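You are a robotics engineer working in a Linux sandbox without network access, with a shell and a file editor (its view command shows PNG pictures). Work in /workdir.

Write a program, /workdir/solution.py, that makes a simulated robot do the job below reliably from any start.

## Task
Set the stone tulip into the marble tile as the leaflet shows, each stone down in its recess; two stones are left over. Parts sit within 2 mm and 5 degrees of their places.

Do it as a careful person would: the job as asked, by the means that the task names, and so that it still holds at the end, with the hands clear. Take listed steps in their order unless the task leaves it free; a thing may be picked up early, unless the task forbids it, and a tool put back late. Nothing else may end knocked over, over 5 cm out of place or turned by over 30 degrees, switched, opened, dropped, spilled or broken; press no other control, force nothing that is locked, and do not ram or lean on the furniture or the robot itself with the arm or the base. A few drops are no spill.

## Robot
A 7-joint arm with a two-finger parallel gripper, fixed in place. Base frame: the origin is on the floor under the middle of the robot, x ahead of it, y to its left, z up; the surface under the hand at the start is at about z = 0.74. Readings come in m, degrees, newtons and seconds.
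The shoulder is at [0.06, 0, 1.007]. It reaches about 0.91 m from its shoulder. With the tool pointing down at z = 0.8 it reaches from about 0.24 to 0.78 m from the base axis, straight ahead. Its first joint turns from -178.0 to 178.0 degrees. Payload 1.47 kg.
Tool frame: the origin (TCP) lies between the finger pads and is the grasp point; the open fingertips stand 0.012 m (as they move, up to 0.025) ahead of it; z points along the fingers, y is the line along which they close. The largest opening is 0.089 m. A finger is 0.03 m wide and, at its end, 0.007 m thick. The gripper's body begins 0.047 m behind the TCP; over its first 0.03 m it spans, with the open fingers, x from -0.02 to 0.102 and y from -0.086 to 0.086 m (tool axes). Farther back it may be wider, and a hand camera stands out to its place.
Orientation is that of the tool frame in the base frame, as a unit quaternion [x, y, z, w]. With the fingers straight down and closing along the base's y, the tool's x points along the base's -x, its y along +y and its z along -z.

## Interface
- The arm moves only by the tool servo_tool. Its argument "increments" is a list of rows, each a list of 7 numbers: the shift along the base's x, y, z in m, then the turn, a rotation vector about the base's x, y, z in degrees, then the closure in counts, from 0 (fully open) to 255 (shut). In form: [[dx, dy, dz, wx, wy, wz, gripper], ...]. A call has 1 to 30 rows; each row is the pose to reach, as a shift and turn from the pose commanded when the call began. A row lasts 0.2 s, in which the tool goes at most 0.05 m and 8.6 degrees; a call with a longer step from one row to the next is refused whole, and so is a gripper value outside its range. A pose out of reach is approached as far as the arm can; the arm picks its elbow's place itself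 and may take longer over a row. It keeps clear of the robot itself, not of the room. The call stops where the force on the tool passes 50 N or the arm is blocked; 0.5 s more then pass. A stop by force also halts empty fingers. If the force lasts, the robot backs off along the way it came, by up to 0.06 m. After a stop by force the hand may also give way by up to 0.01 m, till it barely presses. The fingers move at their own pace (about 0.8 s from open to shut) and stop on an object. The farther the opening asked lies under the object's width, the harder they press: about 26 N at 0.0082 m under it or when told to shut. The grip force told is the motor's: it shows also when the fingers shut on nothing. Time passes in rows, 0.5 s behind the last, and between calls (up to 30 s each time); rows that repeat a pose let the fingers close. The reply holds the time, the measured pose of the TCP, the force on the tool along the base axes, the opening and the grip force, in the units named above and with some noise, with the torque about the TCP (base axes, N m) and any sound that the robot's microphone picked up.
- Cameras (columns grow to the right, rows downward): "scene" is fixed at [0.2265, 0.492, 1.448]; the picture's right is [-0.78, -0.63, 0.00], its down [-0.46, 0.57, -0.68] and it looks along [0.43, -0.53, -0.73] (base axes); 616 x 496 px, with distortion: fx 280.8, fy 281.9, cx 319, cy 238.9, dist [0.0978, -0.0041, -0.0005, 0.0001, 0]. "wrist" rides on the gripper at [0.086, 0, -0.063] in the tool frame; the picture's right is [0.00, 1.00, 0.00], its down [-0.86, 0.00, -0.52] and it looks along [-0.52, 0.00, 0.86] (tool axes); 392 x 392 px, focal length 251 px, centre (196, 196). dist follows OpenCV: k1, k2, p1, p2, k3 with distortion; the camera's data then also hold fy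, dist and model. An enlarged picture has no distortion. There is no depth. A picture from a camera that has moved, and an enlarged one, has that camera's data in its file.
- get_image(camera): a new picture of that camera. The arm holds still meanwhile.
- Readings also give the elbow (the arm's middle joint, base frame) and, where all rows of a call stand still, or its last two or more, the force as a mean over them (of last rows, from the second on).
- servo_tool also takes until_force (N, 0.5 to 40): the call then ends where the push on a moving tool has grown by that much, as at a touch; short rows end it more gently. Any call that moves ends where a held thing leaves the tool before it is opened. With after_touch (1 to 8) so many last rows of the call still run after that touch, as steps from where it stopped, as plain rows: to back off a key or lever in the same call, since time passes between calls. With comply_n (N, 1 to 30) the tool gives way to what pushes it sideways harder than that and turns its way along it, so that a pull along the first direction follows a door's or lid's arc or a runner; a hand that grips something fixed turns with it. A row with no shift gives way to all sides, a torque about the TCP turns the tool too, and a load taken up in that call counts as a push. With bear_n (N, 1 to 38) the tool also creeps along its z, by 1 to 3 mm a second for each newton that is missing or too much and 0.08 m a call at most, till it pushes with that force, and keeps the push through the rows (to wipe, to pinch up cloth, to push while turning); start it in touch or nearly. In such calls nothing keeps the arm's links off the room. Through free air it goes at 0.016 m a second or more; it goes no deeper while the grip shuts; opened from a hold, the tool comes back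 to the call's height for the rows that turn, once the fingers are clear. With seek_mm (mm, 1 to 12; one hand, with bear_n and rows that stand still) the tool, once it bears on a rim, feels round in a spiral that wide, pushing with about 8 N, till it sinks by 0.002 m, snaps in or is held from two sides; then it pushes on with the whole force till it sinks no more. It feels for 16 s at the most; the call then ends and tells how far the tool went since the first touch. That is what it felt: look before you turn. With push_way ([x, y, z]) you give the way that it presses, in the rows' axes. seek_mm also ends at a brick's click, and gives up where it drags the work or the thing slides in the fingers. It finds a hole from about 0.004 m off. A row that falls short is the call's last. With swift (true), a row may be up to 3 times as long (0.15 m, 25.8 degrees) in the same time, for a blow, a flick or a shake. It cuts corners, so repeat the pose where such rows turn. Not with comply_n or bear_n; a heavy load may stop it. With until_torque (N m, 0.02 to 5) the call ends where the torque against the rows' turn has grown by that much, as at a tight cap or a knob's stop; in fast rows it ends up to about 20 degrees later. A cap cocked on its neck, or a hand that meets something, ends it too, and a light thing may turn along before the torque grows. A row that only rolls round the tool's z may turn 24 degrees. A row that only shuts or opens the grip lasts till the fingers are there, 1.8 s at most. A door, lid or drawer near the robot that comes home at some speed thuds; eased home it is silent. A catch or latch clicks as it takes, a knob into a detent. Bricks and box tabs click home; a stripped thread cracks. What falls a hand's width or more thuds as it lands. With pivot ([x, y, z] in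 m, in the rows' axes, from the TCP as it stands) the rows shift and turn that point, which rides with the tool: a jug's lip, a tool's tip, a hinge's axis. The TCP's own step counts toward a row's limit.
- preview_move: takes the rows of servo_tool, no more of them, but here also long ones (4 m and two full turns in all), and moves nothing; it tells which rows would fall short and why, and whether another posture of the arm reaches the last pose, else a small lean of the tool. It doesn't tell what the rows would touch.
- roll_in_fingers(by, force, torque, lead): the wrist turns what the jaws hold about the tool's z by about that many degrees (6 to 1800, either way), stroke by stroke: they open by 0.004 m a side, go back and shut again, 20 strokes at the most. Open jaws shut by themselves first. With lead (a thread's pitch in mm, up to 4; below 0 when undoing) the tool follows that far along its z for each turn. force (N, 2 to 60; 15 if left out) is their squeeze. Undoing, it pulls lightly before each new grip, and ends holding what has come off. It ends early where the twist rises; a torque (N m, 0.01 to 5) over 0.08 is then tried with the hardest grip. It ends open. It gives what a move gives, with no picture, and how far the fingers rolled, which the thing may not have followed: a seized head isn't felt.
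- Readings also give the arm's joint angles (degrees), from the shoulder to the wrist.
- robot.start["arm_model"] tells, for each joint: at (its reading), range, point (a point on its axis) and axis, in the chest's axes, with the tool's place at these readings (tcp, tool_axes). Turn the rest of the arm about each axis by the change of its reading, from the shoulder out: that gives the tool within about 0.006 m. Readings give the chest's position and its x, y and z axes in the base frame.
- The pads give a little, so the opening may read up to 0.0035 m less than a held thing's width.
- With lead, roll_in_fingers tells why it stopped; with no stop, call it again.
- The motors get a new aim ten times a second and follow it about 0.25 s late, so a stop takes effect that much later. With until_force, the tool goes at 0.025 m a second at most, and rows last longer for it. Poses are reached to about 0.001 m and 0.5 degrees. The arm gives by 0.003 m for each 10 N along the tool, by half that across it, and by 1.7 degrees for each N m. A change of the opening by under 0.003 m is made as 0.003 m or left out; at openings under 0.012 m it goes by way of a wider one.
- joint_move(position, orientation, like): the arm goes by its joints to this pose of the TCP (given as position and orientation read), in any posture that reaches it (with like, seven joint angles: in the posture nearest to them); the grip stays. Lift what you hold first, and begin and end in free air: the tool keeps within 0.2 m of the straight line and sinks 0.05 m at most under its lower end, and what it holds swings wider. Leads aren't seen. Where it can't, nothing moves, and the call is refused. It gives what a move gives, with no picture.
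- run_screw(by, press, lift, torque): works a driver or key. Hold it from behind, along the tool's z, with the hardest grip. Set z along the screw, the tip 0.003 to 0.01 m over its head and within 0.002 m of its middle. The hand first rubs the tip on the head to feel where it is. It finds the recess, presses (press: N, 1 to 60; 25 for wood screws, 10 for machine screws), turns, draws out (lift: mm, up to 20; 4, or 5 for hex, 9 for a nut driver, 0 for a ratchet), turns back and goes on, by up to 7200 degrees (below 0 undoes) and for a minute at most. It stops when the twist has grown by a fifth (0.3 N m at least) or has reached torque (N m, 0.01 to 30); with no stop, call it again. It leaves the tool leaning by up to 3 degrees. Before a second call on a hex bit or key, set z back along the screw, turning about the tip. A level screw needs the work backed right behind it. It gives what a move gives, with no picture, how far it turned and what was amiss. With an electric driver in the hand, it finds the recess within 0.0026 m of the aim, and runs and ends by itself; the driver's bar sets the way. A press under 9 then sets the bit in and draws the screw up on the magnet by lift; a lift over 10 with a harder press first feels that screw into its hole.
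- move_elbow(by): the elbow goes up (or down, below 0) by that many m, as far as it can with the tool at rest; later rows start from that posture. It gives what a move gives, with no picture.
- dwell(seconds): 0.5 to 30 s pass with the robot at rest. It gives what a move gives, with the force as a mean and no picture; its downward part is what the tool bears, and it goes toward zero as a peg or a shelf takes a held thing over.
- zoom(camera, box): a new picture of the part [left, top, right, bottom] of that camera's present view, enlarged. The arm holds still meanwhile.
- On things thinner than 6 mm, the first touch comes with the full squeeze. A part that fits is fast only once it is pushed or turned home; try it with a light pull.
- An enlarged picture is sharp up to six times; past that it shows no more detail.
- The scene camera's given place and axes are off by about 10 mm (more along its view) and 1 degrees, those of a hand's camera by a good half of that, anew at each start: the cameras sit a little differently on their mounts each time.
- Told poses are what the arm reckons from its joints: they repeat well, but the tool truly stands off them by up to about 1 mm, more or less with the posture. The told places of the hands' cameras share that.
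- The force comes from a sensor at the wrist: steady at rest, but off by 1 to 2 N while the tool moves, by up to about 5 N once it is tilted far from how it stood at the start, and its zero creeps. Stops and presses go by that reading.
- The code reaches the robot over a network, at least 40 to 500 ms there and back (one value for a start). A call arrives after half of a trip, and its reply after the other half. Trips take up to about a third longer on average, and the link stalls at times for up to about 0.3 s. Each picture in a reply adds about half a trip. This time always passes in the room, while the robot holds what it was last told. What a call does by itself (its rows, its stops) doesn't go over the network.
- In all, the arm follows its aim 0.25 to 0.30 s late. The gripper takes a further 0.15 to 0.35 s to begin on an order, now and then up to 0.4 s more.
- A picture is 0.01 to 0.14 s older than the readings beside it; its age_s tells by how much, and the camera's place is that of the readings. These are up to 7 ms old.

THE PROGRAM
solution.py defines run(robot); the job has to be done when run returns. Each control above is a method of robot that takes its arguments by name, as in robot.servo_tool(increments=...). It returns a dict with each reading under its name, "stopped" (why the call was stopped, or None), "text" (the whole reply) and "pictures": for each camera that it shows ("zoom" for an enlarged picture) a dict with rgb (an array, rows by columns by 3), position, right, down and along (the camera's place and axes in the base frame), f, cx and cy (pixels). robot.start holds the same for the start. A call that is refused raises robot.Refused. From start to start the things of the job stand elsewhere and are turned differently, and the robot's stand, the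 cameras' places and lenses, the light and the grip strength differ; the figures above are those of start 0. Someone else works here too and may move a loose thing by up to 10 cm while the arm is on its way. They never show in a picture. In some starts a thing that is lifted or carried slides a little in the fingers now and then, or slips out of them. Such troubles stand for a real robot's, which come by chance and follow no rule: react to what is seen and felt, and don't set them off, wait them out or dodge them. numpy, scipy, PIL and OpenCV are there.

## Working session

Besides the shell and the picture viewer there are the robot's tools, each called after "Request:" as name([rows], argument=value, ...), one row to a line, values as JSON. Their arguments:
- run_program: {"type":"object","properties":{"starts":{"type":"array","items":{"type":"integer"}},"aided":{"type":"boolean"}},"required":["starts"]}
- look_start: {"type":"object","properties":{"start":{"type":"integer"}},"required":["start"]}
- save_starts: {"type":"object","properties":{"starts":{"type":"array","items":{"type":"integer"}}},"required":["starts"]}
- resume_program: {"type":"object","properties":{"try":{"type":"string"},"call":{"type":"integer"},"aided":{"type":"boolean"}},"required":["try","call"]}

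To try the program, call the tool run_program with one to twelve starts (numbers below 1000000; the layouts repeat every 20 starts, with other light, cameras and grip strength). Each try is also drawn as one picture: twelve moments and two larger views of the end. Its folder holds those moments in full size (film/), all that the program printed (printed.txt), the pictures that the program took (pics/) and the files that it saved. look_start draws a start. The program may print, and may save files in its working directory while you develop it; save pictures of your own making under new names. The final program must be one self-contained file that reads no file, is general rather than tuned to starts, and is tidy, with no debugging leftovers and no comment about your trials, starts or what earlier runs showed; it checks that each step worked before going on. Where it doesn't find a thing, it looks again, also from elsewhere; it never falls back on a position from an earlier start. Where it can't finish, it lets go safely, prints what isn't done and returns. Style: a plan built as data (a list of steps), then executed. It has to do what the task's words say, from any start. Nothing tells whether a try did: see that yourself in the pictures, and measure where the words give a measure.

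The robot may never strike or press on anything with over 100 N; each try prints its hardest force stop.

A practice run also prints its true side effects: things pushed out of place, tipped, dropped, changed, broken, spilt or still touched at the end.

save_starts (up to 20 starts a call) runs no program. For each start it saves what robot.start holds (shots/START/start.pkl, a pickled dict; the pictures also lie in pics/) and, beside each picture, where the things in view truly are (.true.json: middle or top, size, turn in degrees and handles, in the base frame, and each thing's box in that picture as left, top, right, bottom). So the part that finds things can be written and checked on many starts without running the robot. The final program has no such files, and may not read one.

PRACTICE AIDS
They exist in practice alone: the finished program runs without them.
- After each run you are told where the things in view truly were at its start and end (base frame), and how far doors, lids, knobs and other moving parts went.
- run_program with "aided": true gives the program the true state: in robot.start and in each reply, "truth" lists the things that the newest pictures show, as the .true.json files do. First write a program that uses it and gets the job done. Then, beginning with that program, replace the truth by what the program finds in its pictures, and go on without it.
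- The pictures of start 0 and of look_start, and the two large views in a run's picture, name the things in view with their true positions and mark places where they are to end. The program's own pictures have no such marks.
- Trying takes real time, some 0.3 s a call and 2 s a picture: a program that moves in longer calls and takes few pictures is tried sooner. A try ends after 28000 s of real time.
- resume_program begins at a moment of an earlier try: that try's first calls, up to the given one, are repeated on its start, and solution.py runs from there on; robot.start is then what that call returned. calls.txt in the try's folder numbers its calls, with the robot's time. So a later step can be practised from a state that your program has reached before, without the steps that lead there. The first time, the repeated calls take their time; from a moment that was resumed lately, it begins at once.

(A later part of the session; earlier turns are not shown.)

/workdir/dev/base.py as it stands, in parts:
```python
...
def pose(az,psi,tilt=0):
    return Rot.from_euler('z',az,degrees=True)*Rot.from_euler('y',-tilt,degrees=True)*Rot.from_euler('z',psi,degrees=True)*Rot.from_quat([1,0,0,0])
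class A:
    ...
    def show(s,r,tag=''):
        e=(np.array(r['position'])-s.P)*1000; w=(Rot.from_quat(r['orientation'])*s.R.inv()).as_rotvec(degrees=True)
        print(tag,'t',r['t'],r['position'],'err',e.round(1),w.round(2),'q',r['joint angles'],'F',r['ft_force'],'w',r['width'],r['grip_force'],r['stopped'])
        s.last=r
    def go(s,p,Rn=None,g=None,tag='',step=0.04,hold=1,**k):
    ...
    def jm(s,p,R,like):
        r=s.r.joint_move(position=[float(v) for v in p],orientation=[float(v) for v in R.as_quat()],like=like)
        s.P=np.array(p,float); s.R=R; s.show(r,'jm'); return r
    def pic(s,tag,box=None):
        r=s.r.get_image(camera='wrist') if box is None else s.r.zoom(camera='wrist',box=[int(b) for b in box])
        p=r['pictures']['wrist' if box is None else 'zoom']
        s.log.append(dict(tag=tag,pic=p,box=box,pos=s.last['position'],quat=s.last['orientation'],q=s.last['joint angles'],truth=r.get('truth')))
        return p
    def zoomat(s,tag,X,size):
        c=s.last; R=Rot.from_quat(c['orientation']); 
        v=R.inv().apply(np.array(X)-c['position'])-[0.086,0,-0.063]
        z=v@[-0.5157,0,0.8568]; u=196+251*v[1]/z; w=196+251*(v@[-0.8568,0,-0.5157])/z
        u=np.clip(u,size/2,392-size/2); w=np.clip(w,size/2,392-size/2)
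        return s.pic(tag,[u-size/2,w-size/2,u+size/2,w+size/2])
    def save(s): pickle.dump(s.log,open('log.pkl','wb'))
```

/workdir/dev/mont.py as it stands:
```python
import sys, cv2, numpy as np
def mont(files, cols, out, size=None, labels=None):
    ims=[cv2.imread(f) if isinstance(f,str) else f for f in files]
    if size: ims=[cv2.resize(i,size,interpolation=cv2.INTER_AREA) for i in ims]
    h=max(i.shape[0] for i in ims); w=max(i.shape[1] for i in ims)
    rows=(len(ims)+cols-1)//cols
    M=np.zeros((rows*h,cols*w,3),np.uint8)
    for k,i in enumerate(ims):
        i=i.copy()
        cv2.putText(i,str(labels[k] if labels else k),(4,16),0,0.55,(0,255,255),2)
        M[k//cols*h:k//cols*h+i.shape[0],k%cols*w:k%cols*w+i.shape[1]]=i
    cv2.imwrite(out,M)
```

View /workdir/v/a.png

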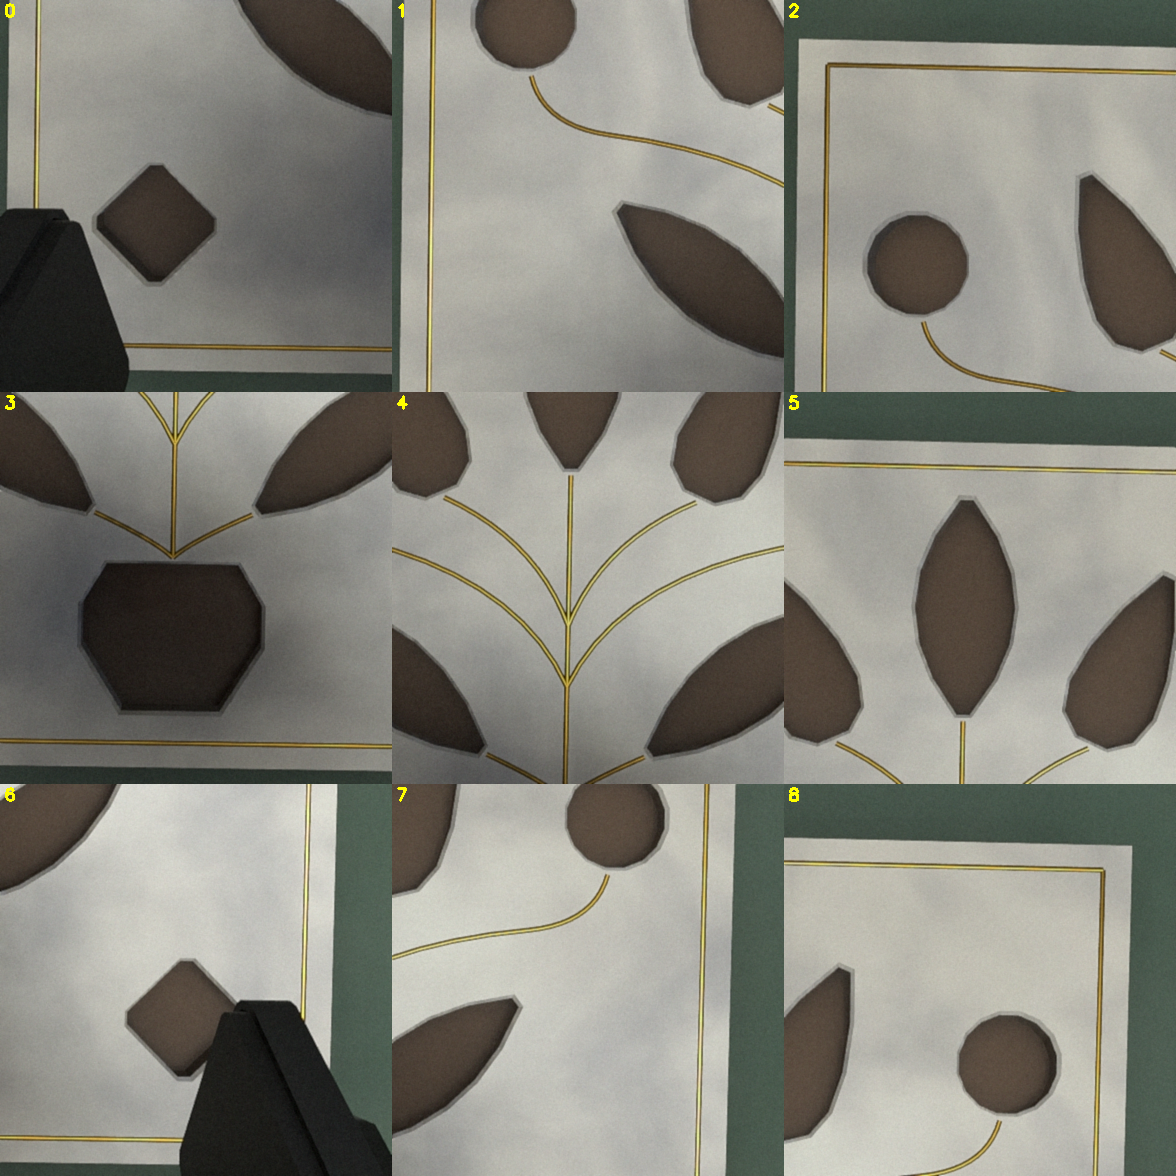

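View /workdir/v/b.png

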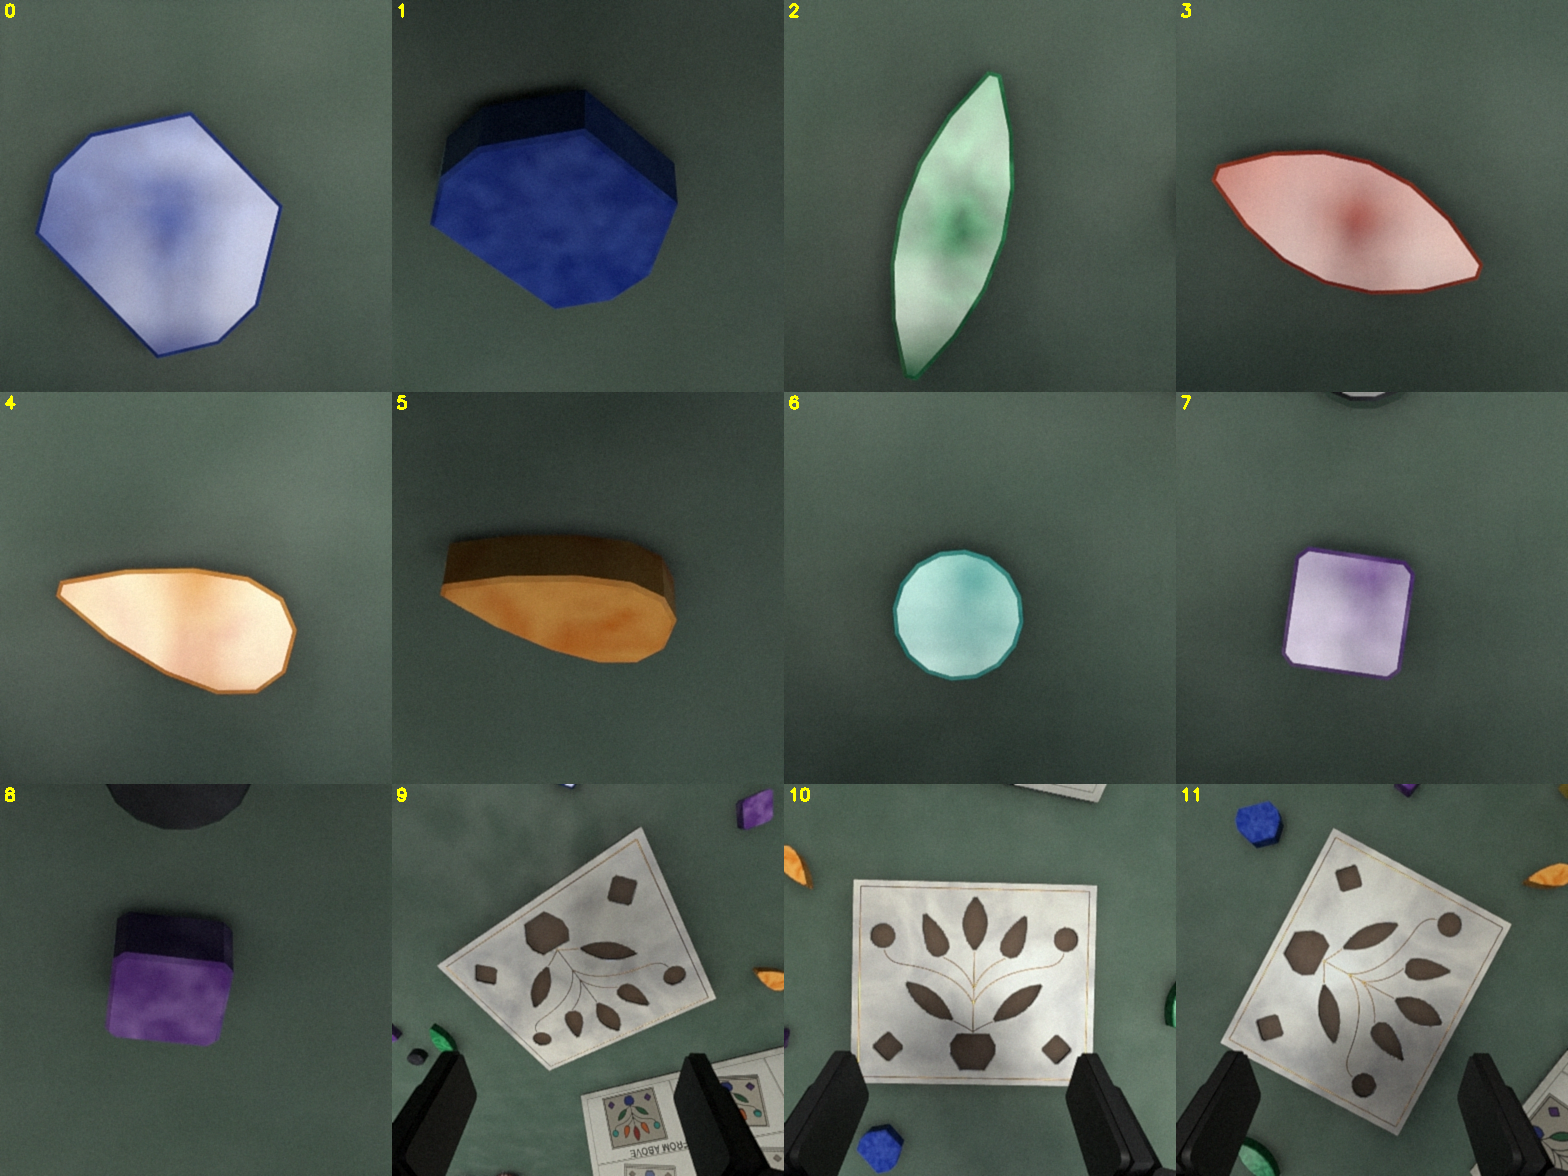

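```bash
cd /workdir; cat > dev/meas.py <<'E'
import numpy as np, pickle, cv2
from scipy.spatial.transform import Rotation as Rot
from scipy.optimize import least_squares
from scipy.ndimage import map_coordinates
np.set_printoptions(precision=2,suppress=True,linewidth=160)
L=pickle.load(open('runs/004_start0/log.pkl','rb'))
def proj(p,X,c):
    Rc=np.array([p['right'],p['down'],p['along']])
    v=Rot.from_rotvec(c[3:6]).apply((X-p['position'])@Rc.T-c[:3])
    return np.c_[p['f']*v[:,0]/v[:,2]+p['cx']-.5,p['f']*v[:,1]/v[:,2]+p['cy']-.5]
def tw(xy,t,z=0): return Rot.from_euler('z',t[3]).apply(np.c_[xy,np.full(len(xy),z)])+t[:3]
cent=np.array([[0,-.064],[-.043,-.018],[.043,-.018],[0,.058],[-.039,.046],[.039,.046],[-.09,.044],[.09,.044],[-.084,-.062],[.084,-.062]])
t0=np.array([0.625,0.242,0.758,np.radians(-87)])
obs=[]
for k,l in enumerate(L[:8]):
    p=l['pic']; g=cv2.cvtColor(p['rgb'],cv2.COLOR_RGB2GRAY).astype(np.float32)
    bg=cv2.morphologyEx(g,cv2.MORPH_CLOSE,np.ones((51,51)))
    n,lab,st,ce=cv2.connectedComponentsWithStats((g<0.66*bg).astype(np.uint8))
    U=proj(p,tw(cent,t0),np.zeros(6))
    for j,u in enumerate(U):
        d=np.linalg.norm(ce-u,axis=1); d[(st[:,4]<100)|(st[:,4]>2500)]=99
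        if d.min()<14: obs.append((k,j,ce[d.argmin()]))
def res(x):
    c=x[:6]; t=x[6:10]; C=cent+x[10:].reshape(-1,2)
    r=[proj(L[k]['pic'],tw(C[j:j+1],t),c)[0]-u for k,j,u in obs]
    return np.r_[np.ravel(r),(t-t0)[[0,1,3]]*1e3]
s=least_squares(res,np.r_[np.zeros(6),t0,np.zeros(20)],loss='soft_l1')
print(len(obs),s.x[:3]*1e3,np.degrees(s.x[3:6]),s.x[6:9]*1e3,np.std(s.fun)); print(((cent+s.x[10:].reshape(-1,2))*1e3).T)
cal=s.x[:6]; t=s.x[6:10]
def edge(p,X,N,c,span=.003):
    g=cv2.cvtColor(p['rgb'],cv2.COLOR_RGB2GRAY).astype(np.float32)
    ss=np.linspace(-span,span,61); out=[]
    for x,n in zip(X,N):
        U=proj(p,x+ss[:,None]*n,c)
        if U.min()<2 or U.max()>389: continue
        v=map_coordinates(g,[U[:,1],U[:,0]],order=1)
        if v[:8].mean()-v[-8:].mean()<30 or v[-8:].mean()<45: continue
        d=-np.gradient(v); i=d.argmax(); w=d[max(i-5,0):i+6]; q=(w*ss[max(i-5,0):i+6]).sum()/w.sum()
        out.append((x,n,proj(p,(x+q*n)[None],c)[0]))
    return out
a=np.linspace(-.95,.95,40)
P=np.r_[np.c_[a*.12,a*0+.1],np.c_[a*.12,a*0-.1],np.c_[a*0+.12,a*.1],np.c_[a*0-.12,a*.1]]
N=np.repeat([[0,1],[0,-1],[1,0],[-1,0]],40,0)
X=tw(P,t); Nw=tw(N,np.r_[0,0,0,t[3]]); c=cal.copy()
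for span in (.003,.002):
    E=[(l['pic'],edge(l['pic'],X,Nw,c,span)) for l in L[8:17]]
    def r2(c):
        r=[]
        for p,e in E:
            if not e: continue
            x,n,u=map(np.array,zip(*e)); A=proj(p,x,c); T=proj(p,x+np.cross(n,[0,0,1e-3]),c)-A; T/=np.linalg.norm(T,axis=1)[:,None]
            r+=list((u-A)[:,0]*T[:,1]-(u-A)[:,1]*T[:,0])
        return np.array(r)
    s=least_squares(r2,c,loss='soft_l1',f_scale=.3); c=s.x; print(c[:3]*1e3,np.degrees(c[3:]),np.std(s.fun),len(s.fun))
S=10; gx,gy=np.meshgrid((np.arange(2400)+.5)/S-120,100-(np.arange(2000)+.5)/S)
W=tw(np.c_[gx.ravel(),gy.ravel()]/1e3,t,-0.001); acc=np.zeros((2000,2400,3),np.float32); wt=np.zeros((2000,2400),np.float32)
for l in L[8:17]:
    U=proj(l['pic'],W,c).reshape(2000,2400,2).astype(np.float32)
    w=np.clip(np.minimum(U.min(2),391-U.max(2)),0,30)
    acc+=cv2.remap(l['pic']['rgb'],U[...,0],U[...,1],cv2.INTER_CUBIC)*w[...,None]; wt+=w
mos=(acc/np.maximum(wt,1e-3)[...,None]).astype(np.uint8); cv2.imwrite('v/mosaic.png',mos[...,::-1])
g=cv2.GaussianBlur(cv2.cvtColor(mos,cv2.COLOR_RGB2GRAY).astype(np.float32),(0,0),1.5)
guess=[(0,-64,0),(-43,-18,55),(43,-18,-55),(0,58,0),(-39,46,22),(39,46,-22),(-90,44,0),(90,44,0),(-84,-62,45),(84,-62,45)]
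def poly(cn,eps=1.8):
    ap=cv2.approxPolyDP(cn,eps,True)[:,0]; return ap
for x,y,yaw in guess:
    u,v=int((x+120)*S),int((100-y)*S); x0,y0=max(u-330,0),max(v-330,0); sub=g[y0:v+330,x0:u+330]
    bg=cv2.morphologyEx(sub,cv2.MORPH_CLOSE,np.ones((451,451))); 
    n,lab=cv2.connectedComponents((sub<0.56*bg).astype(np.uint8)); m=(lab==lab[v-y0,u-x0]).astype(np.uint8); m=cv2.morphologyEx(m,cv2.MORPH_OPEN,np.ones((7,7)))
    cn=max(cv2.findContours(m,0,1)[0],key=len); f=lambda q:np.c_[(q[:,0]+x0+.5)/S-120,100-(q[:,1]+y0+.5)/S]
    yy,xx=np.nonzero(m); Q=f(np.c_[xx,yy]); ce=Q.mean(0); ev=np.linalg.eigh(np.cov(Q.T))[1][:,1]; ang=(np.degrees(np.arctan2(ev[1],ev[0])))%180-90
    if abs(x)>80 or y<-60: ang=yaw
    Rm=Rot.from_euler('z',ang,degrees=True).as_matrix()[:2,:2]; V=(f(cn[:,0])-ce)@Rm; mid=(V.max(0)+V.min(0))/2
    print('centroid',ce,'ang %.2f'%ang,'boxmid',ce+Rm@mid,'size',V.max(0)-V.min(0)+.1); 
    if x<=0: print(((f(poly(cn))-ce)@Rm-mid).T.round(1))
for l in L[17:]:
    if not l['box'] or l['pic']['along'][2]>-0.95: continue
    p=l['pic']; T=min([q for q in l['truth']],key=lambda q:np.linalg.norm(proj(p,np.array([q['centre']]),cal)[0]-196)); 
    ts=np.r_[T['centre'][:2],t[2]-0.005,np.radians(T['yaw'])]
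    ax,ay=np.meshgrid((np.arange(700)+.5)/S-35,35-(np.arange(700)+.5)/S)
    U=proj(p,tw(np.c_[ax.ravel(),ay.ravel()]/1e3,ts,-0.0008),cal).reshape(700,700,2).astype(np.float32)
    im=cv2.remap(p['rgb'],U[...,0],U[...,1],cv2.INTER_CUBIC,borderMode=cv2.BORDER_REPLICATE); cv2.imwrite(f'v/st_{l["tag"]}.png',im[...,::-1])
    f=cv2.GaussianBlur(im.astype(np.float32),(0,0),1.5); ch=f/f.sum(2,keepdims=True); d=np.linalg.norm(ch-np.median(ch.reshape(-1,3),0),axis=2)
    m=((d>0.07)|(f.max(2)>140)).astype(np.uint8); cn=max(cv2.findContours(m,0,1)[0],key=len); V=np.c_[cn[:,0,0]/S-35,35-cn[:,0,1]/S]; mid=(V.max(0)+V.min(0))/2
    q=poly(cn); print(l['tag'],T['size'],mid,V.max(0)-V.min(0)); print((np.c_[q[:,0]/S-35,35-q[:,1]/S]-mid).T.round(1))
E
python dev/meas.py
```

```text
79 [ 3.98 -6.22  1.81] [ 0.45 -0.57  1.05] [625. 242. 756.] 0.24957554183852196
[[  0.4  -43.51  44.47   0.53 -39.27  40.32 -90.44  91.45 -83.45  84.57]
 [-67.09 -17.89 -18.09  59.97  45.26  45.39  46.16  46.01 -63.89 -64.14]]
[ 4.97 -6.18  2.5 ] [ 0.46 -0.25  1.16] 0.10436243636828964 119
[ 4.97 -6.25  2.47] [ 0.47 -0.25  1.16] 0.1373829623900017 143
centroid [  0.29 -67.26] ang 0.00 boxmid [  0.15 -68.  ] size [46.3 37.2]
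[[-16.3 -22.1 -23.1 -23.  -22.6 -22.5 -20.2 -20.  -14.4 -12.1  12.3  13.1  13.6  14.5  15.   15.9  16.9  17.   17.4  18.   19.2  19.8  23.1  22.7  21.5  20.7
   20.6  20.1  19.8  19.   17.7  16.4  12.1   1.6  -0.9]
 [ 18.2   8.6   8.1   3.3   3.2  -2.6  -5.6  -6.2 -14.7 -18.6 -18.3 -17.4 -16.3 -15.6 -15.4 -12.8 -12.3 -11.2 -10.7 -10.7  -9.1  -7.7  -2.6   7.9   9.9  10.8
   11.4  11.9  12.8  13.7  16.2  17.9  18.2  18.2  18.6]]
centroid [-43.77 -18.09] ang 52.05 boxmid [-43.61 -18.16] size [20.74 59.44]
[[ -1.1  -1.8  -6.5  -9.4 -10.3  -9.4  -6.5  -4.2  -2.6  -1.2   0.8   1.9   3.7   6.6   9.3  10.3   9.3   7.8   7.5   6.    1.8   1.1]
 [ 29.6  29.1  19.7  10.2   0.2  -8.8 -19.3 -23.7 -27.6 -29.7 -29.5 -28.6 -24.5 -18.9  -9.6  -0.   10.4  14.7  16.4  20.8  28.7  29.6]]
centroid [ 44.14 -18.02] ang -52.07 boxmid [ 44.16 -18.06] size [20.92 58.95]
centroid [ 0.11 59.93] ang 0.08 boxmid [ 0.1  59.95] size [24.6 52.7]
[[ -1.5  -7.6 -11.1 -12.2 -12.3 -11.   -7.6  -1.6   1.5   7.2  10.9  11.5  12.3  11.3   7.6   1.5]
 [ 26.3  17.5   8.9   0.9  -1.1  -9.4 -17.6 -26.3 -26.3 -18.1  -9.5  -6.9   0.6   8.5  17.6  26.3]]
centroid [-39.71  45.24] ang 24.19 boxmid [-40.96  47.95] size [22.72 44.83]
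[[  1.1  -1.1  -1.6  -6.9 -10.  -10.7 -11.3  -9.2  -5.5  -3.7   4.3   9.1   9.7  11.3  10.4   7.4   6.4   1.8]
 [ 22.3  22.3  22.1  10.8   0.2  -4.3 -11.  -18.2 -21.3 -22.4 -22.2 -18.5 -17.2 -11.2  -1.    9.2  12.   22. ]]
centroid [39.88 45.25] ang -24.11 boxmid [41.11 47.92] size [22.76 44.89]
centroid [-90.94  45.97] ang 0.00 boxmid [-90.95  45.95] size [24.5 24.3]
[[ -2.3  -6.9 -10.2 -12.1 -12.1 -10.3  -7.   -2.5   2.2   6.7  10.2  12.2  12.2  10.1   6.8   2.3]
 [ 12.1  10.2   7.    2.3  -2.4  -6.7 -10.1 -12.  -12.1 -10.3  -6.9  -2.2   2.2   7.2  10.2  12.1]]
centroid [91.06 45.95] ang 0.00 boxmid [91.05 45.9 ] size [24.3 24.2]
centroid [-83.82 -64.11] ang 45.00 boxmid [-83.75 -64.05] size [23.01 23.01]
[[ 11.2   8.8  -9.3 -11.5 -11.5 -11.2  -9.1  -7.4  -2.3   7.8   9.1  11.5  11.1]
 [  9.3  11.4  11.3   9.2  -8.8  -9.3 -11.2 -11.5 -11.2 -11.5 -11.3  -9.1   2.5]]
centroid [ 91.43 -65.56] ang 45.00 boxmid [ 99.7  -72.25] size [33.69 56.6 ]
vase [0.044, 0.036, 0.013] [-0.1   0.25] [44.6 36.7]
[[ 15.9 -15.9 -16.5 -22.2 -22.2 -12.  -10.1  11.9  12.6  22.3  22.2]
 [ 18.2  18.   17.6   7.9  -2.  -18.2 -18.4 -18.2 -17.8  -1.8   8. ]]
leaf [0.02, 0.058, 0.013] [-0.7   0.65] [20.2 58.3]
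[[ -1.1  -1.6  -6.4  -9.2 -10.1  -9.   -5.9  -1.    1.4   1.9   6.5   9.4  10.1   9.    6.1   1.2   0.7]
 [ 29.2  29.   19.4   9.5  -0.7  -9.9 -19.4 -28.9 -29.2 -28.8 -19.5  -8.9   1.   10.   19.2  28.6  29. ]]
petal [0.024, 0.052, 0.013] [ 0.1 -0.1] [24.6 52.6]
[[ -1.7  -2.4  -7.9 -11.3 -12.3 -11.   -7.4  -1.5   1.4   2.3   7.7  11.3  12.3  11.1   7.5   1.3]
 [ 26.3  25.7  17.4   8.4  -0.6  -9.1 -17.7 -26.1 -26.3 -25.7 -17.5  -8.4   0.6   8.7  17.5  26.2]]
drop [0.022, 0.044, 0.013] [-0.65 -0.3 ] [22.7 44.8]
[[ -1.4  -1.9  -6.9 -10.5 -11.4  -9.5  -4.8  -3.8   3.5   4.8   8.8   9.4  11.4  10.5   7.2   3.4   1.4]
 [ 22.4  22.   11.3  -0.9 -11.3 -18.  -22.  -22.4 -22.4 -21.9 -18.7 -17.8 -11.3  -1.9  10.2  19.   22.3]]
round [0.024, 0.024, 0.013] [-0.8   0.45] [24.2 24.3]
[[  2.4  -2.6  -7.2 -10.3 -12.1 -12.  -10.2  -6.7  -2.    2.3   7.   10.5  12.1  12.   10.    6.5]
 [ 12.   12.   10.    6.7   2.1  -2.4  -7.  -10.3 -12.2 -12.  -10.   -6.2  -1.9   2.3   7.   10.4]]
square [0.022, 0.022, 0.013] [-0.3  0.4] [22.6 22.6]
[[ -9.3 -11.1 -11.3 -11.1 -10.9  -9.3  -8.4   8.7   9.7  11.3  11.2  11.    8.7  -8.1]
 [ 10.9   9.1   8.1  -8.5  -9.3 -10.9 -11.3 -11.1 -10.7  -8.9   8.8   9.4  11.3  11.2]]
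```

```bash
cd /workdir; cat dev/base.py > solution.py; cat >> solution.py <<'E'
def run(robot):
    a=A(robot)
    a.jm([0.5,0.1,0.95],pose(12,0),[12,10,0,100,0,90,0])
    X=[0.45,0.15]
    for g in (0,60,100,130,160,190,255):
        a.go([*X,0.775],pose(12,0),g=g,hold=4,tag=f'g{g}')
        r=a.go([*X,0.745],step=0.0015,until_force=3,hold=0,tag='touch') 
        a.show(robot.dwell(seconds=0.5),'dw')
        a.P=np.array(a.last['position'])
    Rt=Rot.from_euler('z',-87,degrees=True); C=np.array([0.625,0.242,0])
    for n,X,yaw,pl,pyaw,g0 in [('vase',[0.45,0.326],45,(0,-.068),0,90),('leaf',[0.622,0.026],75+90-180,(-.044,-.018),52+90,160),('square',[0.574,-0.028],-8,(.084,-.064),45+90,155)]:
        a.go([*a.P[:2],0.84])
        a.go([*X,0.84],pose(yaw,0),g=g0,hold=3); a.pic(n+'_hover'); a.zoomat(n+'_hoverz',[*X,0.753],130)
        a.go([*X,0.771]); a.go(a.P,g=255,hold=5,tag='grip'); a.zoomat(n+'_grip',[*X,0.753],150)
        a.go([*X,0.83])
        Y=C+Rt.apply([*pl,0])
        a.go([*Y[:2],0.83],pose(pyaw-87,0),step=0.025); a.pic(n+'_high'); a.zoomat(n+'_highz',a.P-[0,0,.02],150)
        a.go([*Y[:2],0.793]); a.pic(n+'_low'); a.zoomat(n+'_lowz',a.P-[0,0,.02],150)
        for k in range(2):
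            d=np.array([*Y[:2],0.793])-a.last['position']; a.go(a.P+d,tag='fine')
        a.go(a.P-[0,0,.018],step=0.001,until_force=6,hold=0,tag='insert'); a.show(robot.dwell(seconds=0.5),'dw')
        a.zoomat(n+'_in',a.P-[0,0,.02],150)
        a.go(a.P,g=g0+10,hold=3); a.go([*a.P[:2],0.83]); p=a.zoomat(n+'_done',[*Y[:2],0.765],130)
    a.go([0.7,0.24,0.95],pose(0,0),g=0); a.pic('end')
    a.save()
E
```

```text
(no output)
```

Request:
run_program(starts=[0], aided=true)

```text
start 0: the program ran to its end; ended at 127 s after 90 calls; force stops 0; side effects: none; picture: runs/005_start0/film.png
truly, at the start (base frame, m): marble tile middle [0.625, 0.242, 0.749], turned -87.0 degrees; blue vase stone middle [0.45, 0.326, 0.746], turned 45.0 degrees; green leaf stone middle [0.622, 0.026, 0.746], turned 75.0 degrees; green leaf stone middle [0.624, 0.572, 0.746], turned -146.0 degrees; red petal stone middle [0.734, -0.088, 0.746], turned -20.0 degrees; orange teardrop stone middle [0.731, 0.431, 0.747], turned 129.0 degrees; orange teardrop stone middle [0.413, 0.019, 0.747], turned -14.0 degrees; teal round stone middle [0.681, -0.039, 0.746], turned 118.0 degrees; teal round stone middle [0.576, 0.498, 0.746], turned -105.0 degrees; purple square stone middle [0.556, 0.444, 0.746], turned 82.0 degrees; purple square stone middle [0.574, -0.028, 0.746], turned 172.0 degrees; black round stone middle [0.625, -0.03, 0.746], turned -90.0 degrees
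truly, at the end (base frame, m): marble tile middle [0.625, 0.242, 0.749], turned -87.0 degrees; blue vase stone middle [0.557, 0.239, 0.759], turned -87.0 degrees; green leaf stone middle [0.605, 0.285, 0.759], turned 145.0 degrees; green leaf stone middle [0.624, 0.572, 0.746], turned -146.0 degrees; red petal stone middle [0.734, -0.088, 0.746], turned -20.0 degrees; orange teardrop stone middle [0.731, 0.431, 0.747], turned 129.0 degrees; orange teardrop stone middle [0.413, 0.019, 0.747], turned -14.0 degrees; teal round stone middle [0.681, -0.039, 0.746], turned 118.0 degrees; teal round stone middle [0.576, 0.498, 0.746], turned -105.0 degrees; purple square stone middle [0.556, 0.444, 0.746], turned 82.0 degrees; purple square stone middle [0.565, 0.155, 0.759], turned -132.0 degrees; leaflet middle [0.946, 0.321, 0.873], turned -98.0 degrees; black round stone middle [0.625, -0.03, 0.746], turned -90.0 degrees; yellow petal stone middle [0.72, 0.53, 0.746], turned -75.0 degrees
[0.0, -0.3, 0.1] w 0.0345 0.0 None
grip t 108.7 [0.573, -0.0281, 0.7707] err [-1.  -0.1 -0.3] [-0.01 -0.11  0.09] q [-0.6, 25.5, -2.6, 118.5, 1.9, 35.9, 3.4] F [-0.3, -0.2, 0.3] w 0.022 26.2 None
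 t 110.3 [0.5735, -0.0282, 0.8302] err [-0.5 -0.2  0.2] [-0.01 -0.11  0.09] q [-0.4, 18.7, -2.9, 117.1, 1.4, 44.2, 3.8] F [0.0, -0.1, 0.0] w 0.022 26.0 None
 t 112.8 [0.5647, 0.1549, 0.8295] err [-0.8  0.1 -0.5] [-0.1  -0.05 -0.1 ] q [7.0, 21.3, 10.8, 113.7, -5.6, 45.4, -26.9] F [-0.2, -0.1, -0.2] w 0.022 26.0 None
 t 114.4 [0.5644, 0.1549, 0.7923] err [-1.1  0.1 -0.7] [-0.1  -0.05 -0.2 ] q [7.5, 25.3, 10.1, 114.8, -6.8, 40.4, -26.0] F [-0.1, -0.1, -0.1] w 0.022 25.7 None
fine t 116.1 [0.5661, 0.1549, 0.7939] err [-0.5  0.3  0.2] [-0.06 -0.15 -0.2 ] q [7.4, 25.4, 10.1, 114.4, -6.8, 40.7, -26.0] F [-0.1, -0.1, -0.1] w 0.022 25.4 None
fine t 117.2 [0.566, 0.1548, 0.7928] err [ 0.   0.3 -0. ] [-0.1  -0.05 -0.2 ] q [7.5, 25.5, 10.1, 114.4, -6.9, 40.5, -26.0] F [-0.2, -0.2, -0.1] w 0.022 25.8 None
insert t 119.8 [0.565, 0.154, 0.7876] err [-1.  -0.5 12.8] [-0.1  -0.05 -0.2 ] q [7.5, 25.9, 10.0, 114.7, -7.0, 39.8, -25.9] F [-0.4, -0.3, 0.2] w 0.022 26.3 stopped in row 9: the force on the tool changed by as much as was asked; the commanded pose now lies on the row's line, as far along as the tool got
t: 119.8
position: [0.565, 0.154, 0.7876]
orientation: [0.914, 0.405, 0.0, 0.001]
ft_force: [-0.4, -0.3, 0.2]
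moment: [0.02, 0.0, 0.01]
width: 0.022
grip_force: 26.3
joint angles: [7.5, 25.9, 10.0, 114.7, -7.0, 39.8, -25.9]
elbow: [0.2321, 0.0321, 1.2479]
joints allow a turn about the tool's z of: [240.0, -180.0]
chest position: [0.0001, 0.0, 1.007]
chest axes: [[1.0, 0.0, 0.0], [0.0, 1.0, 0.0], [0.0, 0.0, 1.0]]
stopped in row 9: the force on the tool changed by as much as was asked; the commanded pose now lies on the row's line, as far along as the tool got
dw t 120.9 [0.5652, 0.1541, 0.7878] err [0.2 0.1 0.2] [-0.06 -0.15 -0.2 ] q [7.5, 25.9, 10.0, 114.7, -7.0, 39.8, -25.9] F [-0.2, -0.1, 0.0] w 0.022 25.9 None
 t 122.9 [0.5652, 0.1541, 0.7878] err [0.2 0.1 0.2] [-0.06 -0.15 -0.2 ] q [7.5, 25.9, 10.0, 114.7, -7.0, 39.8, -25.9] F [-0.1, -0.2, 0.1] w 0.0307 0.3 None
 t 124.2 [0.5654, 0.1547, 0.8304] err [0.4 0.7 0.4] [-0.06 -0.15 -0.2 ] q [6.9, 21.3, 10.8, 113.5, -5.7, 45.5, -26.8] F [-0.1, -0.1, -0.1] w 0.0312 0.0 None
 t 126.8 [0.7001, 0.2406, 0.9499] err [ 0.1  0.6 -0.1] [ 0.    0.23 -0.11] q [19.3, 50.9, 3.0, 44.4, -2.3, 84.9, 21.5] F [-0.1, -0.3, 0.0] w 0.0887 0.0 None
```

```bash
cd /workdir; grep -E '^(g[0-9r]|touch|dw|fine|insert)' runs/005_start0/printed.txt | sed 's/q \[[^]]*\]//' | cut -c1-150; python -c "
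import sys,glob,pickle; sys.path.insert(0,'dev')
from mont import *
L=pickle.load(open('runs/005_start0/log.pkl','rb'))
L=[l for l in L if l['tag'].split('_')[-1] in ('grip','high','low','lowz','done')]
im=lambda l:l['pic']['rgb'][...,::-1].copy()
mont([im(l) for l in L],5,'v/a.png',labels=[l['tag'] for l in L])"
```

```text
g0 t 6.2 [0.4501, 0.1496, 0.775] err [ 0.1 -0.4  0. ] [0.   0.   0.05]  F [0.2, -0.2, 0.1] w 0.0887 0.1 None
touch t 10.4 [0.4501, 0.1503, 0.7522] err [0.1 0.3 7.2] [0.   0.   0.05]  F [0.1, -0.2, 0.3] w 0.0887 0.0 stopped in row 18: the force on the tool cha
grip_force: 0.0
dw t 11.6 [0.45, 0.1503, 0.7522] err [-0.1  0.   0. ] [0.   0.   0.05]  F [0.0, -0.2, 0.1] w 0.0887 0.0 None
g60 t 13.3 [0.4498, 0.1497, 0.7754] err [-0.2 -0.3  0.4] [0.   0.   0.05]  F [0.0, -0.2, 0.0] w 0.068 0.1 None
touch t 16.6 [0.4499, 0.15, 0.7594] err [-0.1  0.  14.4] [0.   0.   0.05]  F [0.1, -0.2, 0.6] w 0.068 0.1 stopped in row 13: the force on the tool cha
grip_force: 0.1
dw t 17.7 [0.4499, 0.15, 0.7594] err [0. 0. 0.] [0.   0.   0.05]  F [0.1, -0.2, 0.3] w 0.068 0.0 None
g100 t 19.4 [0.4501, 0.15, 0.7741] err [ 0.1  0.  -0.9] [0.   0.   0.05]  F [0.1, -0.2, 0.0] w 0.054 0.1 None
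touch t 22.2 [0.4498, 0.1498, 0.7622] err [-0.2 -0.2 17.2] [0.   0.   0.05]  F [0.1, -0.1, 0.0] w 0.054 0.0 stopped in row 11: the force on the tool c
grip_force: 0.0
dw t 23.4 [0.4498, 0.1498, 0.7623] err [0.  0.  0.1] [0.   0.   0.05]  F [0.1, 0.0, 0.0] w 0.054 0.0 None
g130 t 25.1 [0.4497, 0.1497, 0.7745] err [-0.3 -0.3 -0.5] [0.   0.   0.05]  F [0.1, -0.2, 0.0] w 0.044 0.1 None
touch t 27.9 [0.4502, 0.15, 0.7635] err [ 0.2  0.  18.5] [0.   0.   0.05]  F [0.0, -0.2, 0.4] w 0.044 0.0 stopped in row 11: the force on the tool cha
grip_force: 0.0
dw t 29.1 [0.4501, 0.1499, 0.7635] err [-0.1 -0.1  0. ] [0.   0.   0.05]  F [0.0, -0.3, 0.1] w 0.044 0.1 None
g160 t 30.8 [0.4499, 0.1496, 0.7744] err [-0.1 -0.4 -0.6] [0.   0.   0.06]  F [0.0, -0.2, 0.0] w 0.0328 0.1 None
touch t 33.4 [0.4505, 0.1499, 0.7647] err [ 0.5 -0.1 19.7] [0.   0.   0.05]  F [0.2, -0.1, 0.5] w 0.0328 0.0 stopped in row 10: the force on the tool 
grip_force: 0.0
dw t 34.6 [0.4504, 0.1499, 0.7647] err [-0.1  0.   0. ] [0.   0.   0.05]  F [0.1, -0.1, 0.3] w 0.0328 0.0 None
g190 t 36.3 [0.45, 0.1498, 0.7747] err [ 0.  -0.2 -0.3] [0.   0.   0.06]  F [0.0, -0.3, 0.0] w 0.0227 0.1 None
touch t 38.8 [0.4501, 0.1498, 0.765] err [ 0.1 -0.2 20. ] [0.   0.   0.05]  F [0.0, -0.1, 0.4] w 0.0227 0.1 stopped in row 9: the force on the tool ch
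grip_force: 0.1
dw t 40.0 [0.4501, 0.1498, 0.765] err [0. 0. 0.] [0.   0.   0.05]  F [0.1, -0.2, 0.3] w 0.0227 0.1 None
g255 t 41.7 [0.4497, 0.1501, 0.775] err [-0.3  0.1  0. ] [0.   0.   0.06]  F [0.1, -0.2, 0.1] w 0.0 21.0 None
touch t 44.3 [0.45, 0.1502, 0.7642] err [ 0.   0.2 19.2] [0.   0.   0.06]  F [0.2, -0.1, 0.4] w 0.0 21.0 stopped in row 10: the force on the tool chan
grip_force: 21.0
dw t 45.5 [0.4499, 0.1502, 0.7642] err [-0.1  0.   0. ] [0.   0.   0.06]  F [0.1, -0.2, 0.2] w 0.0 21.3 None
grip t 53.5 [0.4497, 0.3261, 0.771] err [-0.3  0.1  0. ] [ 0.09 -0.21  0.03]  F [0.0, -0.3, 0.3] w 0.036 25.9 None
fine t 63.1 [0.5572, 0.2398, 0.7929] err [-0.4  0.6 -0.5] [-0.16 -0.    0.08]  F [0.0, -0.2, -0.2] w 0.036 24.9 None
fine t 64.2 [0.557, 0.238, 0.7936] err [-0.5  0.2  0.1] [-0.16 -0.   -0.  ]  F [-0.1, -0.4, -0.3] w 0.036 25.4 None
insert t 67.9 [0.5574, 0.2382, 0.7839] err [-0.1  0.4  8.4] [-0.25  0.07 -0.  ]  F [-0.2, -0.2, 0.3] w 0.036 25.4 stopped in row 15: the force on the 
grip_force: 25.4
dw t 69.1 [0.5574, 0.2382, 0.7839] err [0. 0. 0.] [-0.25  0.07 -0.  ]  F [-0.1, -0.3, 0.3] w 0.036 26.0 None
grip t 81.8 [0.6218, 0.0256, 0.7705] err [-0.2 -0.4 -0.5] [0.   0.   0.18]  F [-0.1, -0.3, 0.5] w 0.02 26.3 None
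fine t 90.1 [0.6039, 0.2852, 0.7935] err [-0.7 -0.5 -0. ] [-0.1  -0.05 -0.23]  F [-0.1, -0.2, -0.3] w 0.02 25.3 None
fine t 91.2 [0.6056, 0.2848, 0.7934] err [ 0.1 -0.7  0.4] [-0.1  -0.05 -0.23]  F [-0.2, -0.3, -0.3] w 0.02 26.1 None
insert t 95.0 [0.6058, 0.2851, 0.7836] err [ 0.3 -0.4  8.6] [-0.1  -0.05 -0.23]  F [-0.3, -0.5, 0.7] w 0.02 26.2 stopped in row 16: the force on the t
grip_force: 26.2
dw t 96.2 [0.6059, 0.2852, 0.7836] err [0.1 0.1 0. ] [-0.1  -0.05 -0.23]  F [-0.1, -0.4, 0.4] w 0.02 26.0 None
grip t 108.7 [0.573, -0.0281, 0.7707] err [-1.  -0.1 -0.3] [-0.01 -0.11  0.09]  F [-0.3, -0.2, 0.3] w 0.022 26.2 None
fine t 116.1 [0.5661, 0.1549, 0.7939] err [-0.5  0.3  0.2] [-0.06 -0.15 -0.2 ]  F [-0.1, -0.1, -0.1] w 0.022 25.4 None
fine t 117.2 [0.566, 0.1548, 0.7928] err [ 0.   0.3 -0. ] [-0.1  -0.05 -0.2 ]  F [-0.2, -0.2, -0.1] w 0.022 25.8 None
insert t 119.8 [0.565, 0.154, 0.7876] err [-1.  -0.5 12.8] [-0.1  -0.05 -0.2 ]  F [-0.4, -0.3, 0.2] w 0.022 26.3 stopped in row 9: the force on the to
grip_force: 26.3
dw t 120.9 [0.5652, 0.1541, 0.7878] err [0.2 0.1 0.2] [-0.06 -0.15 -0.2 ]  F [-0.2, -0.1, 0.0] w 0.022 25.9 None
```

View /workdir/v/a.png

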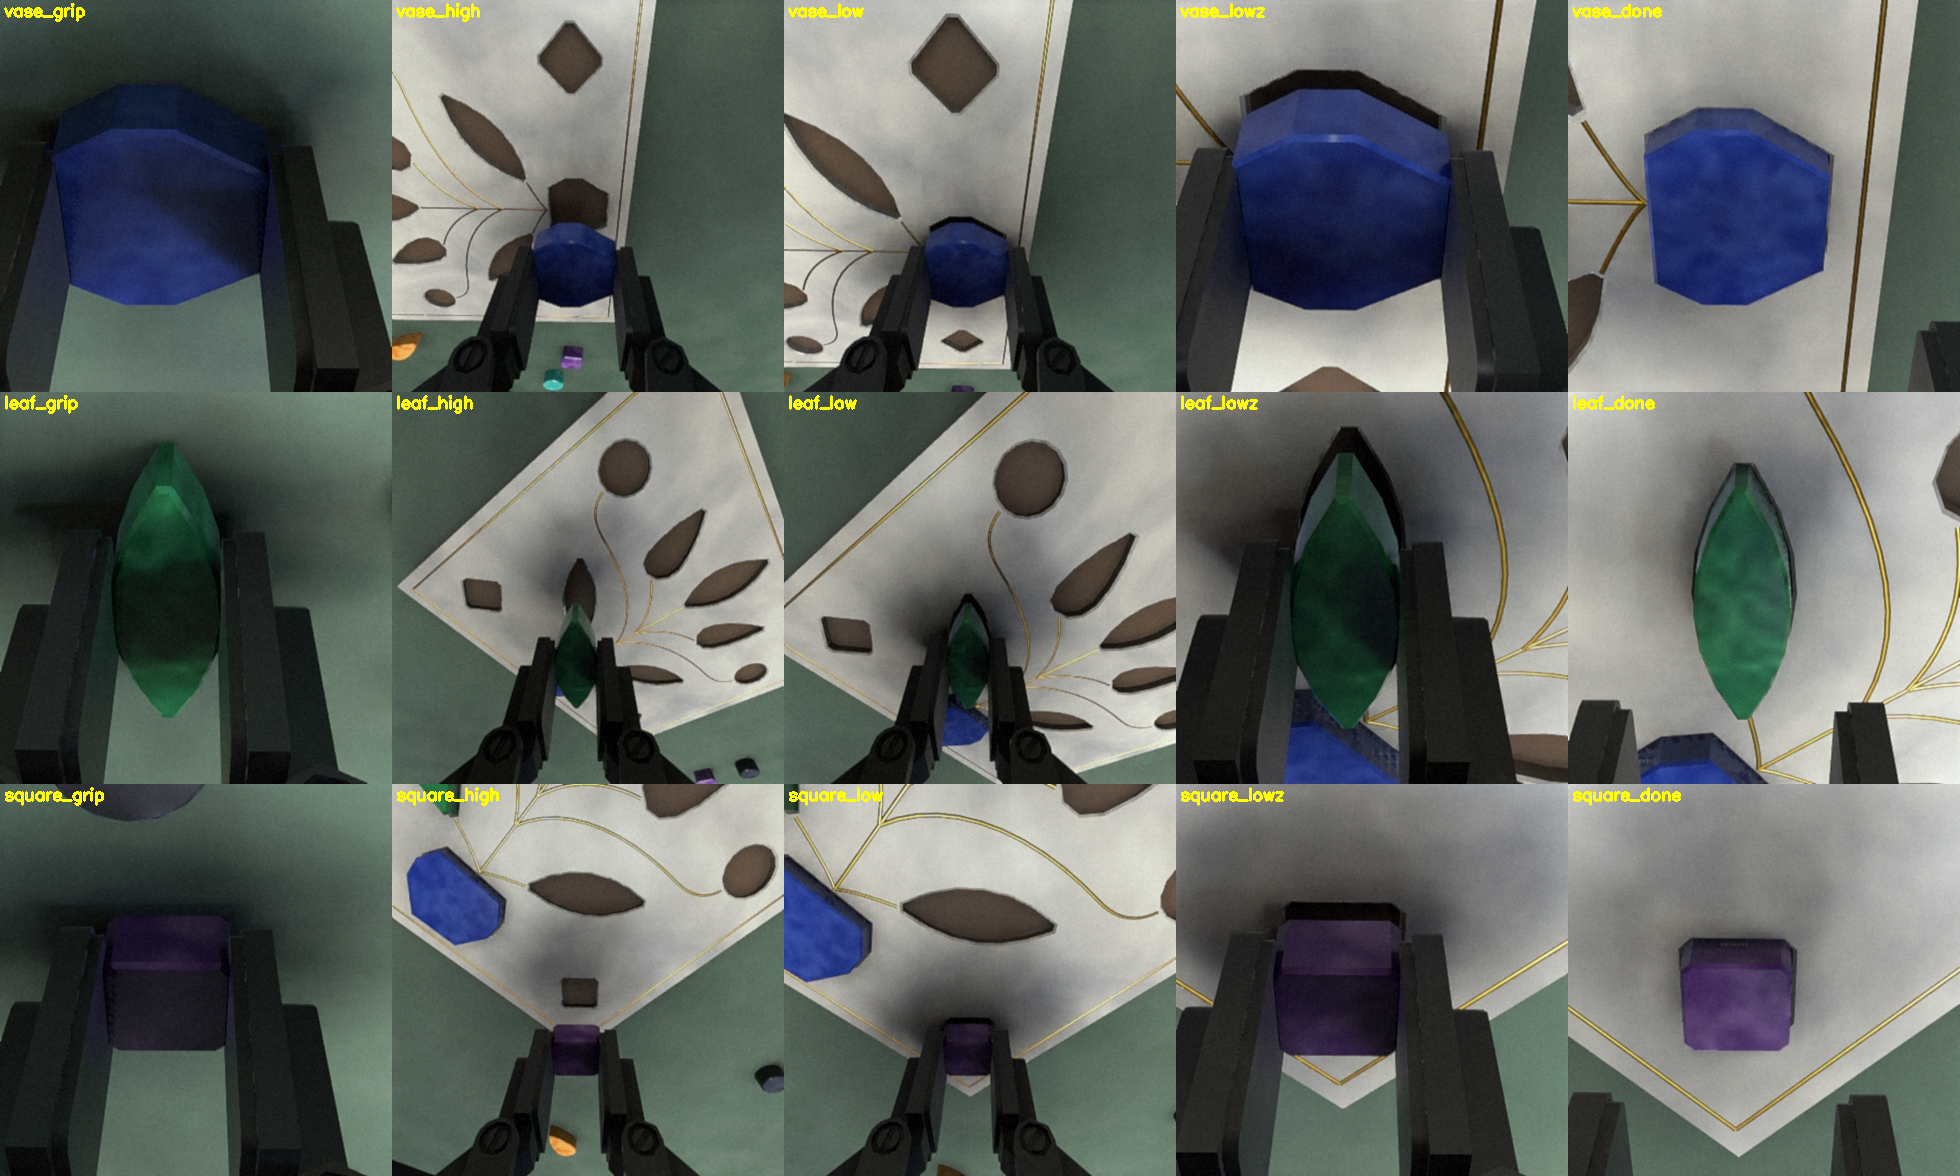

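```bash
cd /workdir; cat > dev/col.py <<'E'
import json,pickle,numpy as np,cv2,collections
D=collections.defaultdict(list)
for i in range(20):
    d=pickle.load(open(f'shots/{i}/start.pkl','rb')); rgb=d['pictures']['wrist']['rgb'].astype(np.float32)/255
    hsv=cv2.cvtColor(rgb,cv2.COLOR_RGB2HSV)
    t=hsv[150:250].reshape(-1,3); t=t[(t[:,0]>90)&(t[:,0]<190)&(t[:,1]>0.1)]; tv=np.median(t,0)
    D['table'].append(tv); D['table99'].append(np.percentile(t,98,axis=0))
    w=hsv.reshape(-1,3); w=w[(w[:,2]>1.5*tv[2])&(w[:,1]<0.15)]
    if len(w)>500: D['white'].append(np.median(w,0)/[1,1,tv[2]])
    for t in json.load(open(f'shots/{i}/pics/000_wrist.true.json'))['things']:
        if 'box' not in t or 'stone' not in t['name']: continue
        l,u,r,b=t['box']
        if l<2 or r>390 or b>250: continue
        p=hsv[u:b+1,l:r+1].reshape(-1,3); c=p[:,1]*p[:,2]
        if 'black' in t['name']: c=-p[:,2]
        p=p[c>=np.percentile(c,75)]; p[:,0]=(p[:,0]+30)%360-30
        D[t['name']].append(np.median(p,0)/[1,1,tv[2]])
for k,v in D.items():
    v=np.array(v); print(k,len(v),v.min(0).round(2),np.median(v,0).round(2),v.max(0).round(2))
from scipy.spatial.transform import Rotation as R
for i in (0,1,5,7,13):
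    d=pickle.load(open(f'shots/{i}/start.pkl','rb')); p=d['pictures']['wrist']; A=np.array(d['arm_model']['tool_axes'])
    print((A@(p['position']-d['position'])).round(4),(A@np.array([p['right'],p['down'],p['along']]).T).T.round(4).tolist())
# leaflet bottom edge
import glob
L=pickle.load(open('runs/005_start0/log.pkl','rb'))
for l in L[::4]:
    p=l['pic']; A=R.from_quat(l['quat']).as_matrix().T
    print((A@(p['position']-l['pos'])).round(4),(A@p['along']).round(4))
E
python dev/col.py
```

```text
table 20 [100.     0.12   0.38] [120.     0.16   0.46] [142.86   0.19   0.57]
table99 20 [109.57   0.17   0.44] [137.07   0.19   0.52] [147.5    0.56   0.63]
white 20 [22.5   0.04  1.7 ] [41.95  0.07  1.88] [60.    0.13  2.18]
green leaf stone 13 [139.39   0.58   1.31] [142.83   0.61   1.39] [145.     0.64   1.52]
orange teardrop stone 12 [30.    0.36  1.73] [35.19  0.56  1.96] [41.6   0.67  2.3 ]
purple square stone 14 [272.     0.29   1.38] [277.24   0.45   1.47] [283.15   0.49   1.82]
black round stone 12 [8.e+01 7.e-02 2.e-01] [1.7325e+02 1.1000e-01 3.1000e-01] [2.0e+02 1.9e-01 4.2e-01]
red petal stone 2 [7.14 0.78 1.75] [7.67 0.78 1.81] [8.2  0.78 1.87]
blue vase stone 6 [227.27   0.67   1.44] [228.57   0.68   1.49] [229.44   0.68   1.59]
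teal round stone 9 [169.43   0.46   1.56] [172.5    0.58   1.77] [178.41   0.61   2.05]
[ 0.0861 -0.0008 -0.0629] [[-0.0008, 1.0, 0.0003], [-0.8561, -0.0006, -0.5168], [-0.5168, -0.0007, 0.8561]]
[ 0.0861 -0.0008 -0.063 ] [[0.0006, 1.0, 0.0005], [-0.8554, 0.0008, -0.5179], [-0.5179, -0.0002, 0.8554]]
[ 0.086  -0.0007 -0.0628] [[0.0006, 1.0, 0.0002], [-0.856, 0.0006, -0.5171], [-0.5171, 0.0002, 0.856]]
[ 0.0861 -0.0007 -0.0629] [[-0.0008, 1.0, -0.0007], [-0.857, -0.0011, -0.5153], [-0.5153, 0.0001, 0.857]]
[ 0.0857 -0.0009 -0.063 ] [[-0.0018, 1.0, -0.0002], [-0.8556, -0.0015, -0.5177], [-0.5177, -0.0007, 0.8556]]
[ 0.0863 -0.0006 -0.0626] [-5.187e-01  3.000e-04  8.549e-01]
[ 0.0861 -0.0009 -0.0629] [-0.5173  0.0013  0.8558]
[ 0.0859 -0.0008 -0.0626] [-0.5171  0.0011  0.8559]
[ 0.086  -0.0003 -0.0627] [-0.5176 -0.0013  0.8556]
[ 0.0862 -0.0012 -0.0628] [-5.176e-01 -6.000e-04  8.556e-01]
[ 0.0861 -0.0009 -0.0629] [-5.179e-01  3.000e-04  8.554e-01]
[ 0.0864 -0.0006 -0.0636] [-5.169e-01  3.000e-04  8.560e-01]
```

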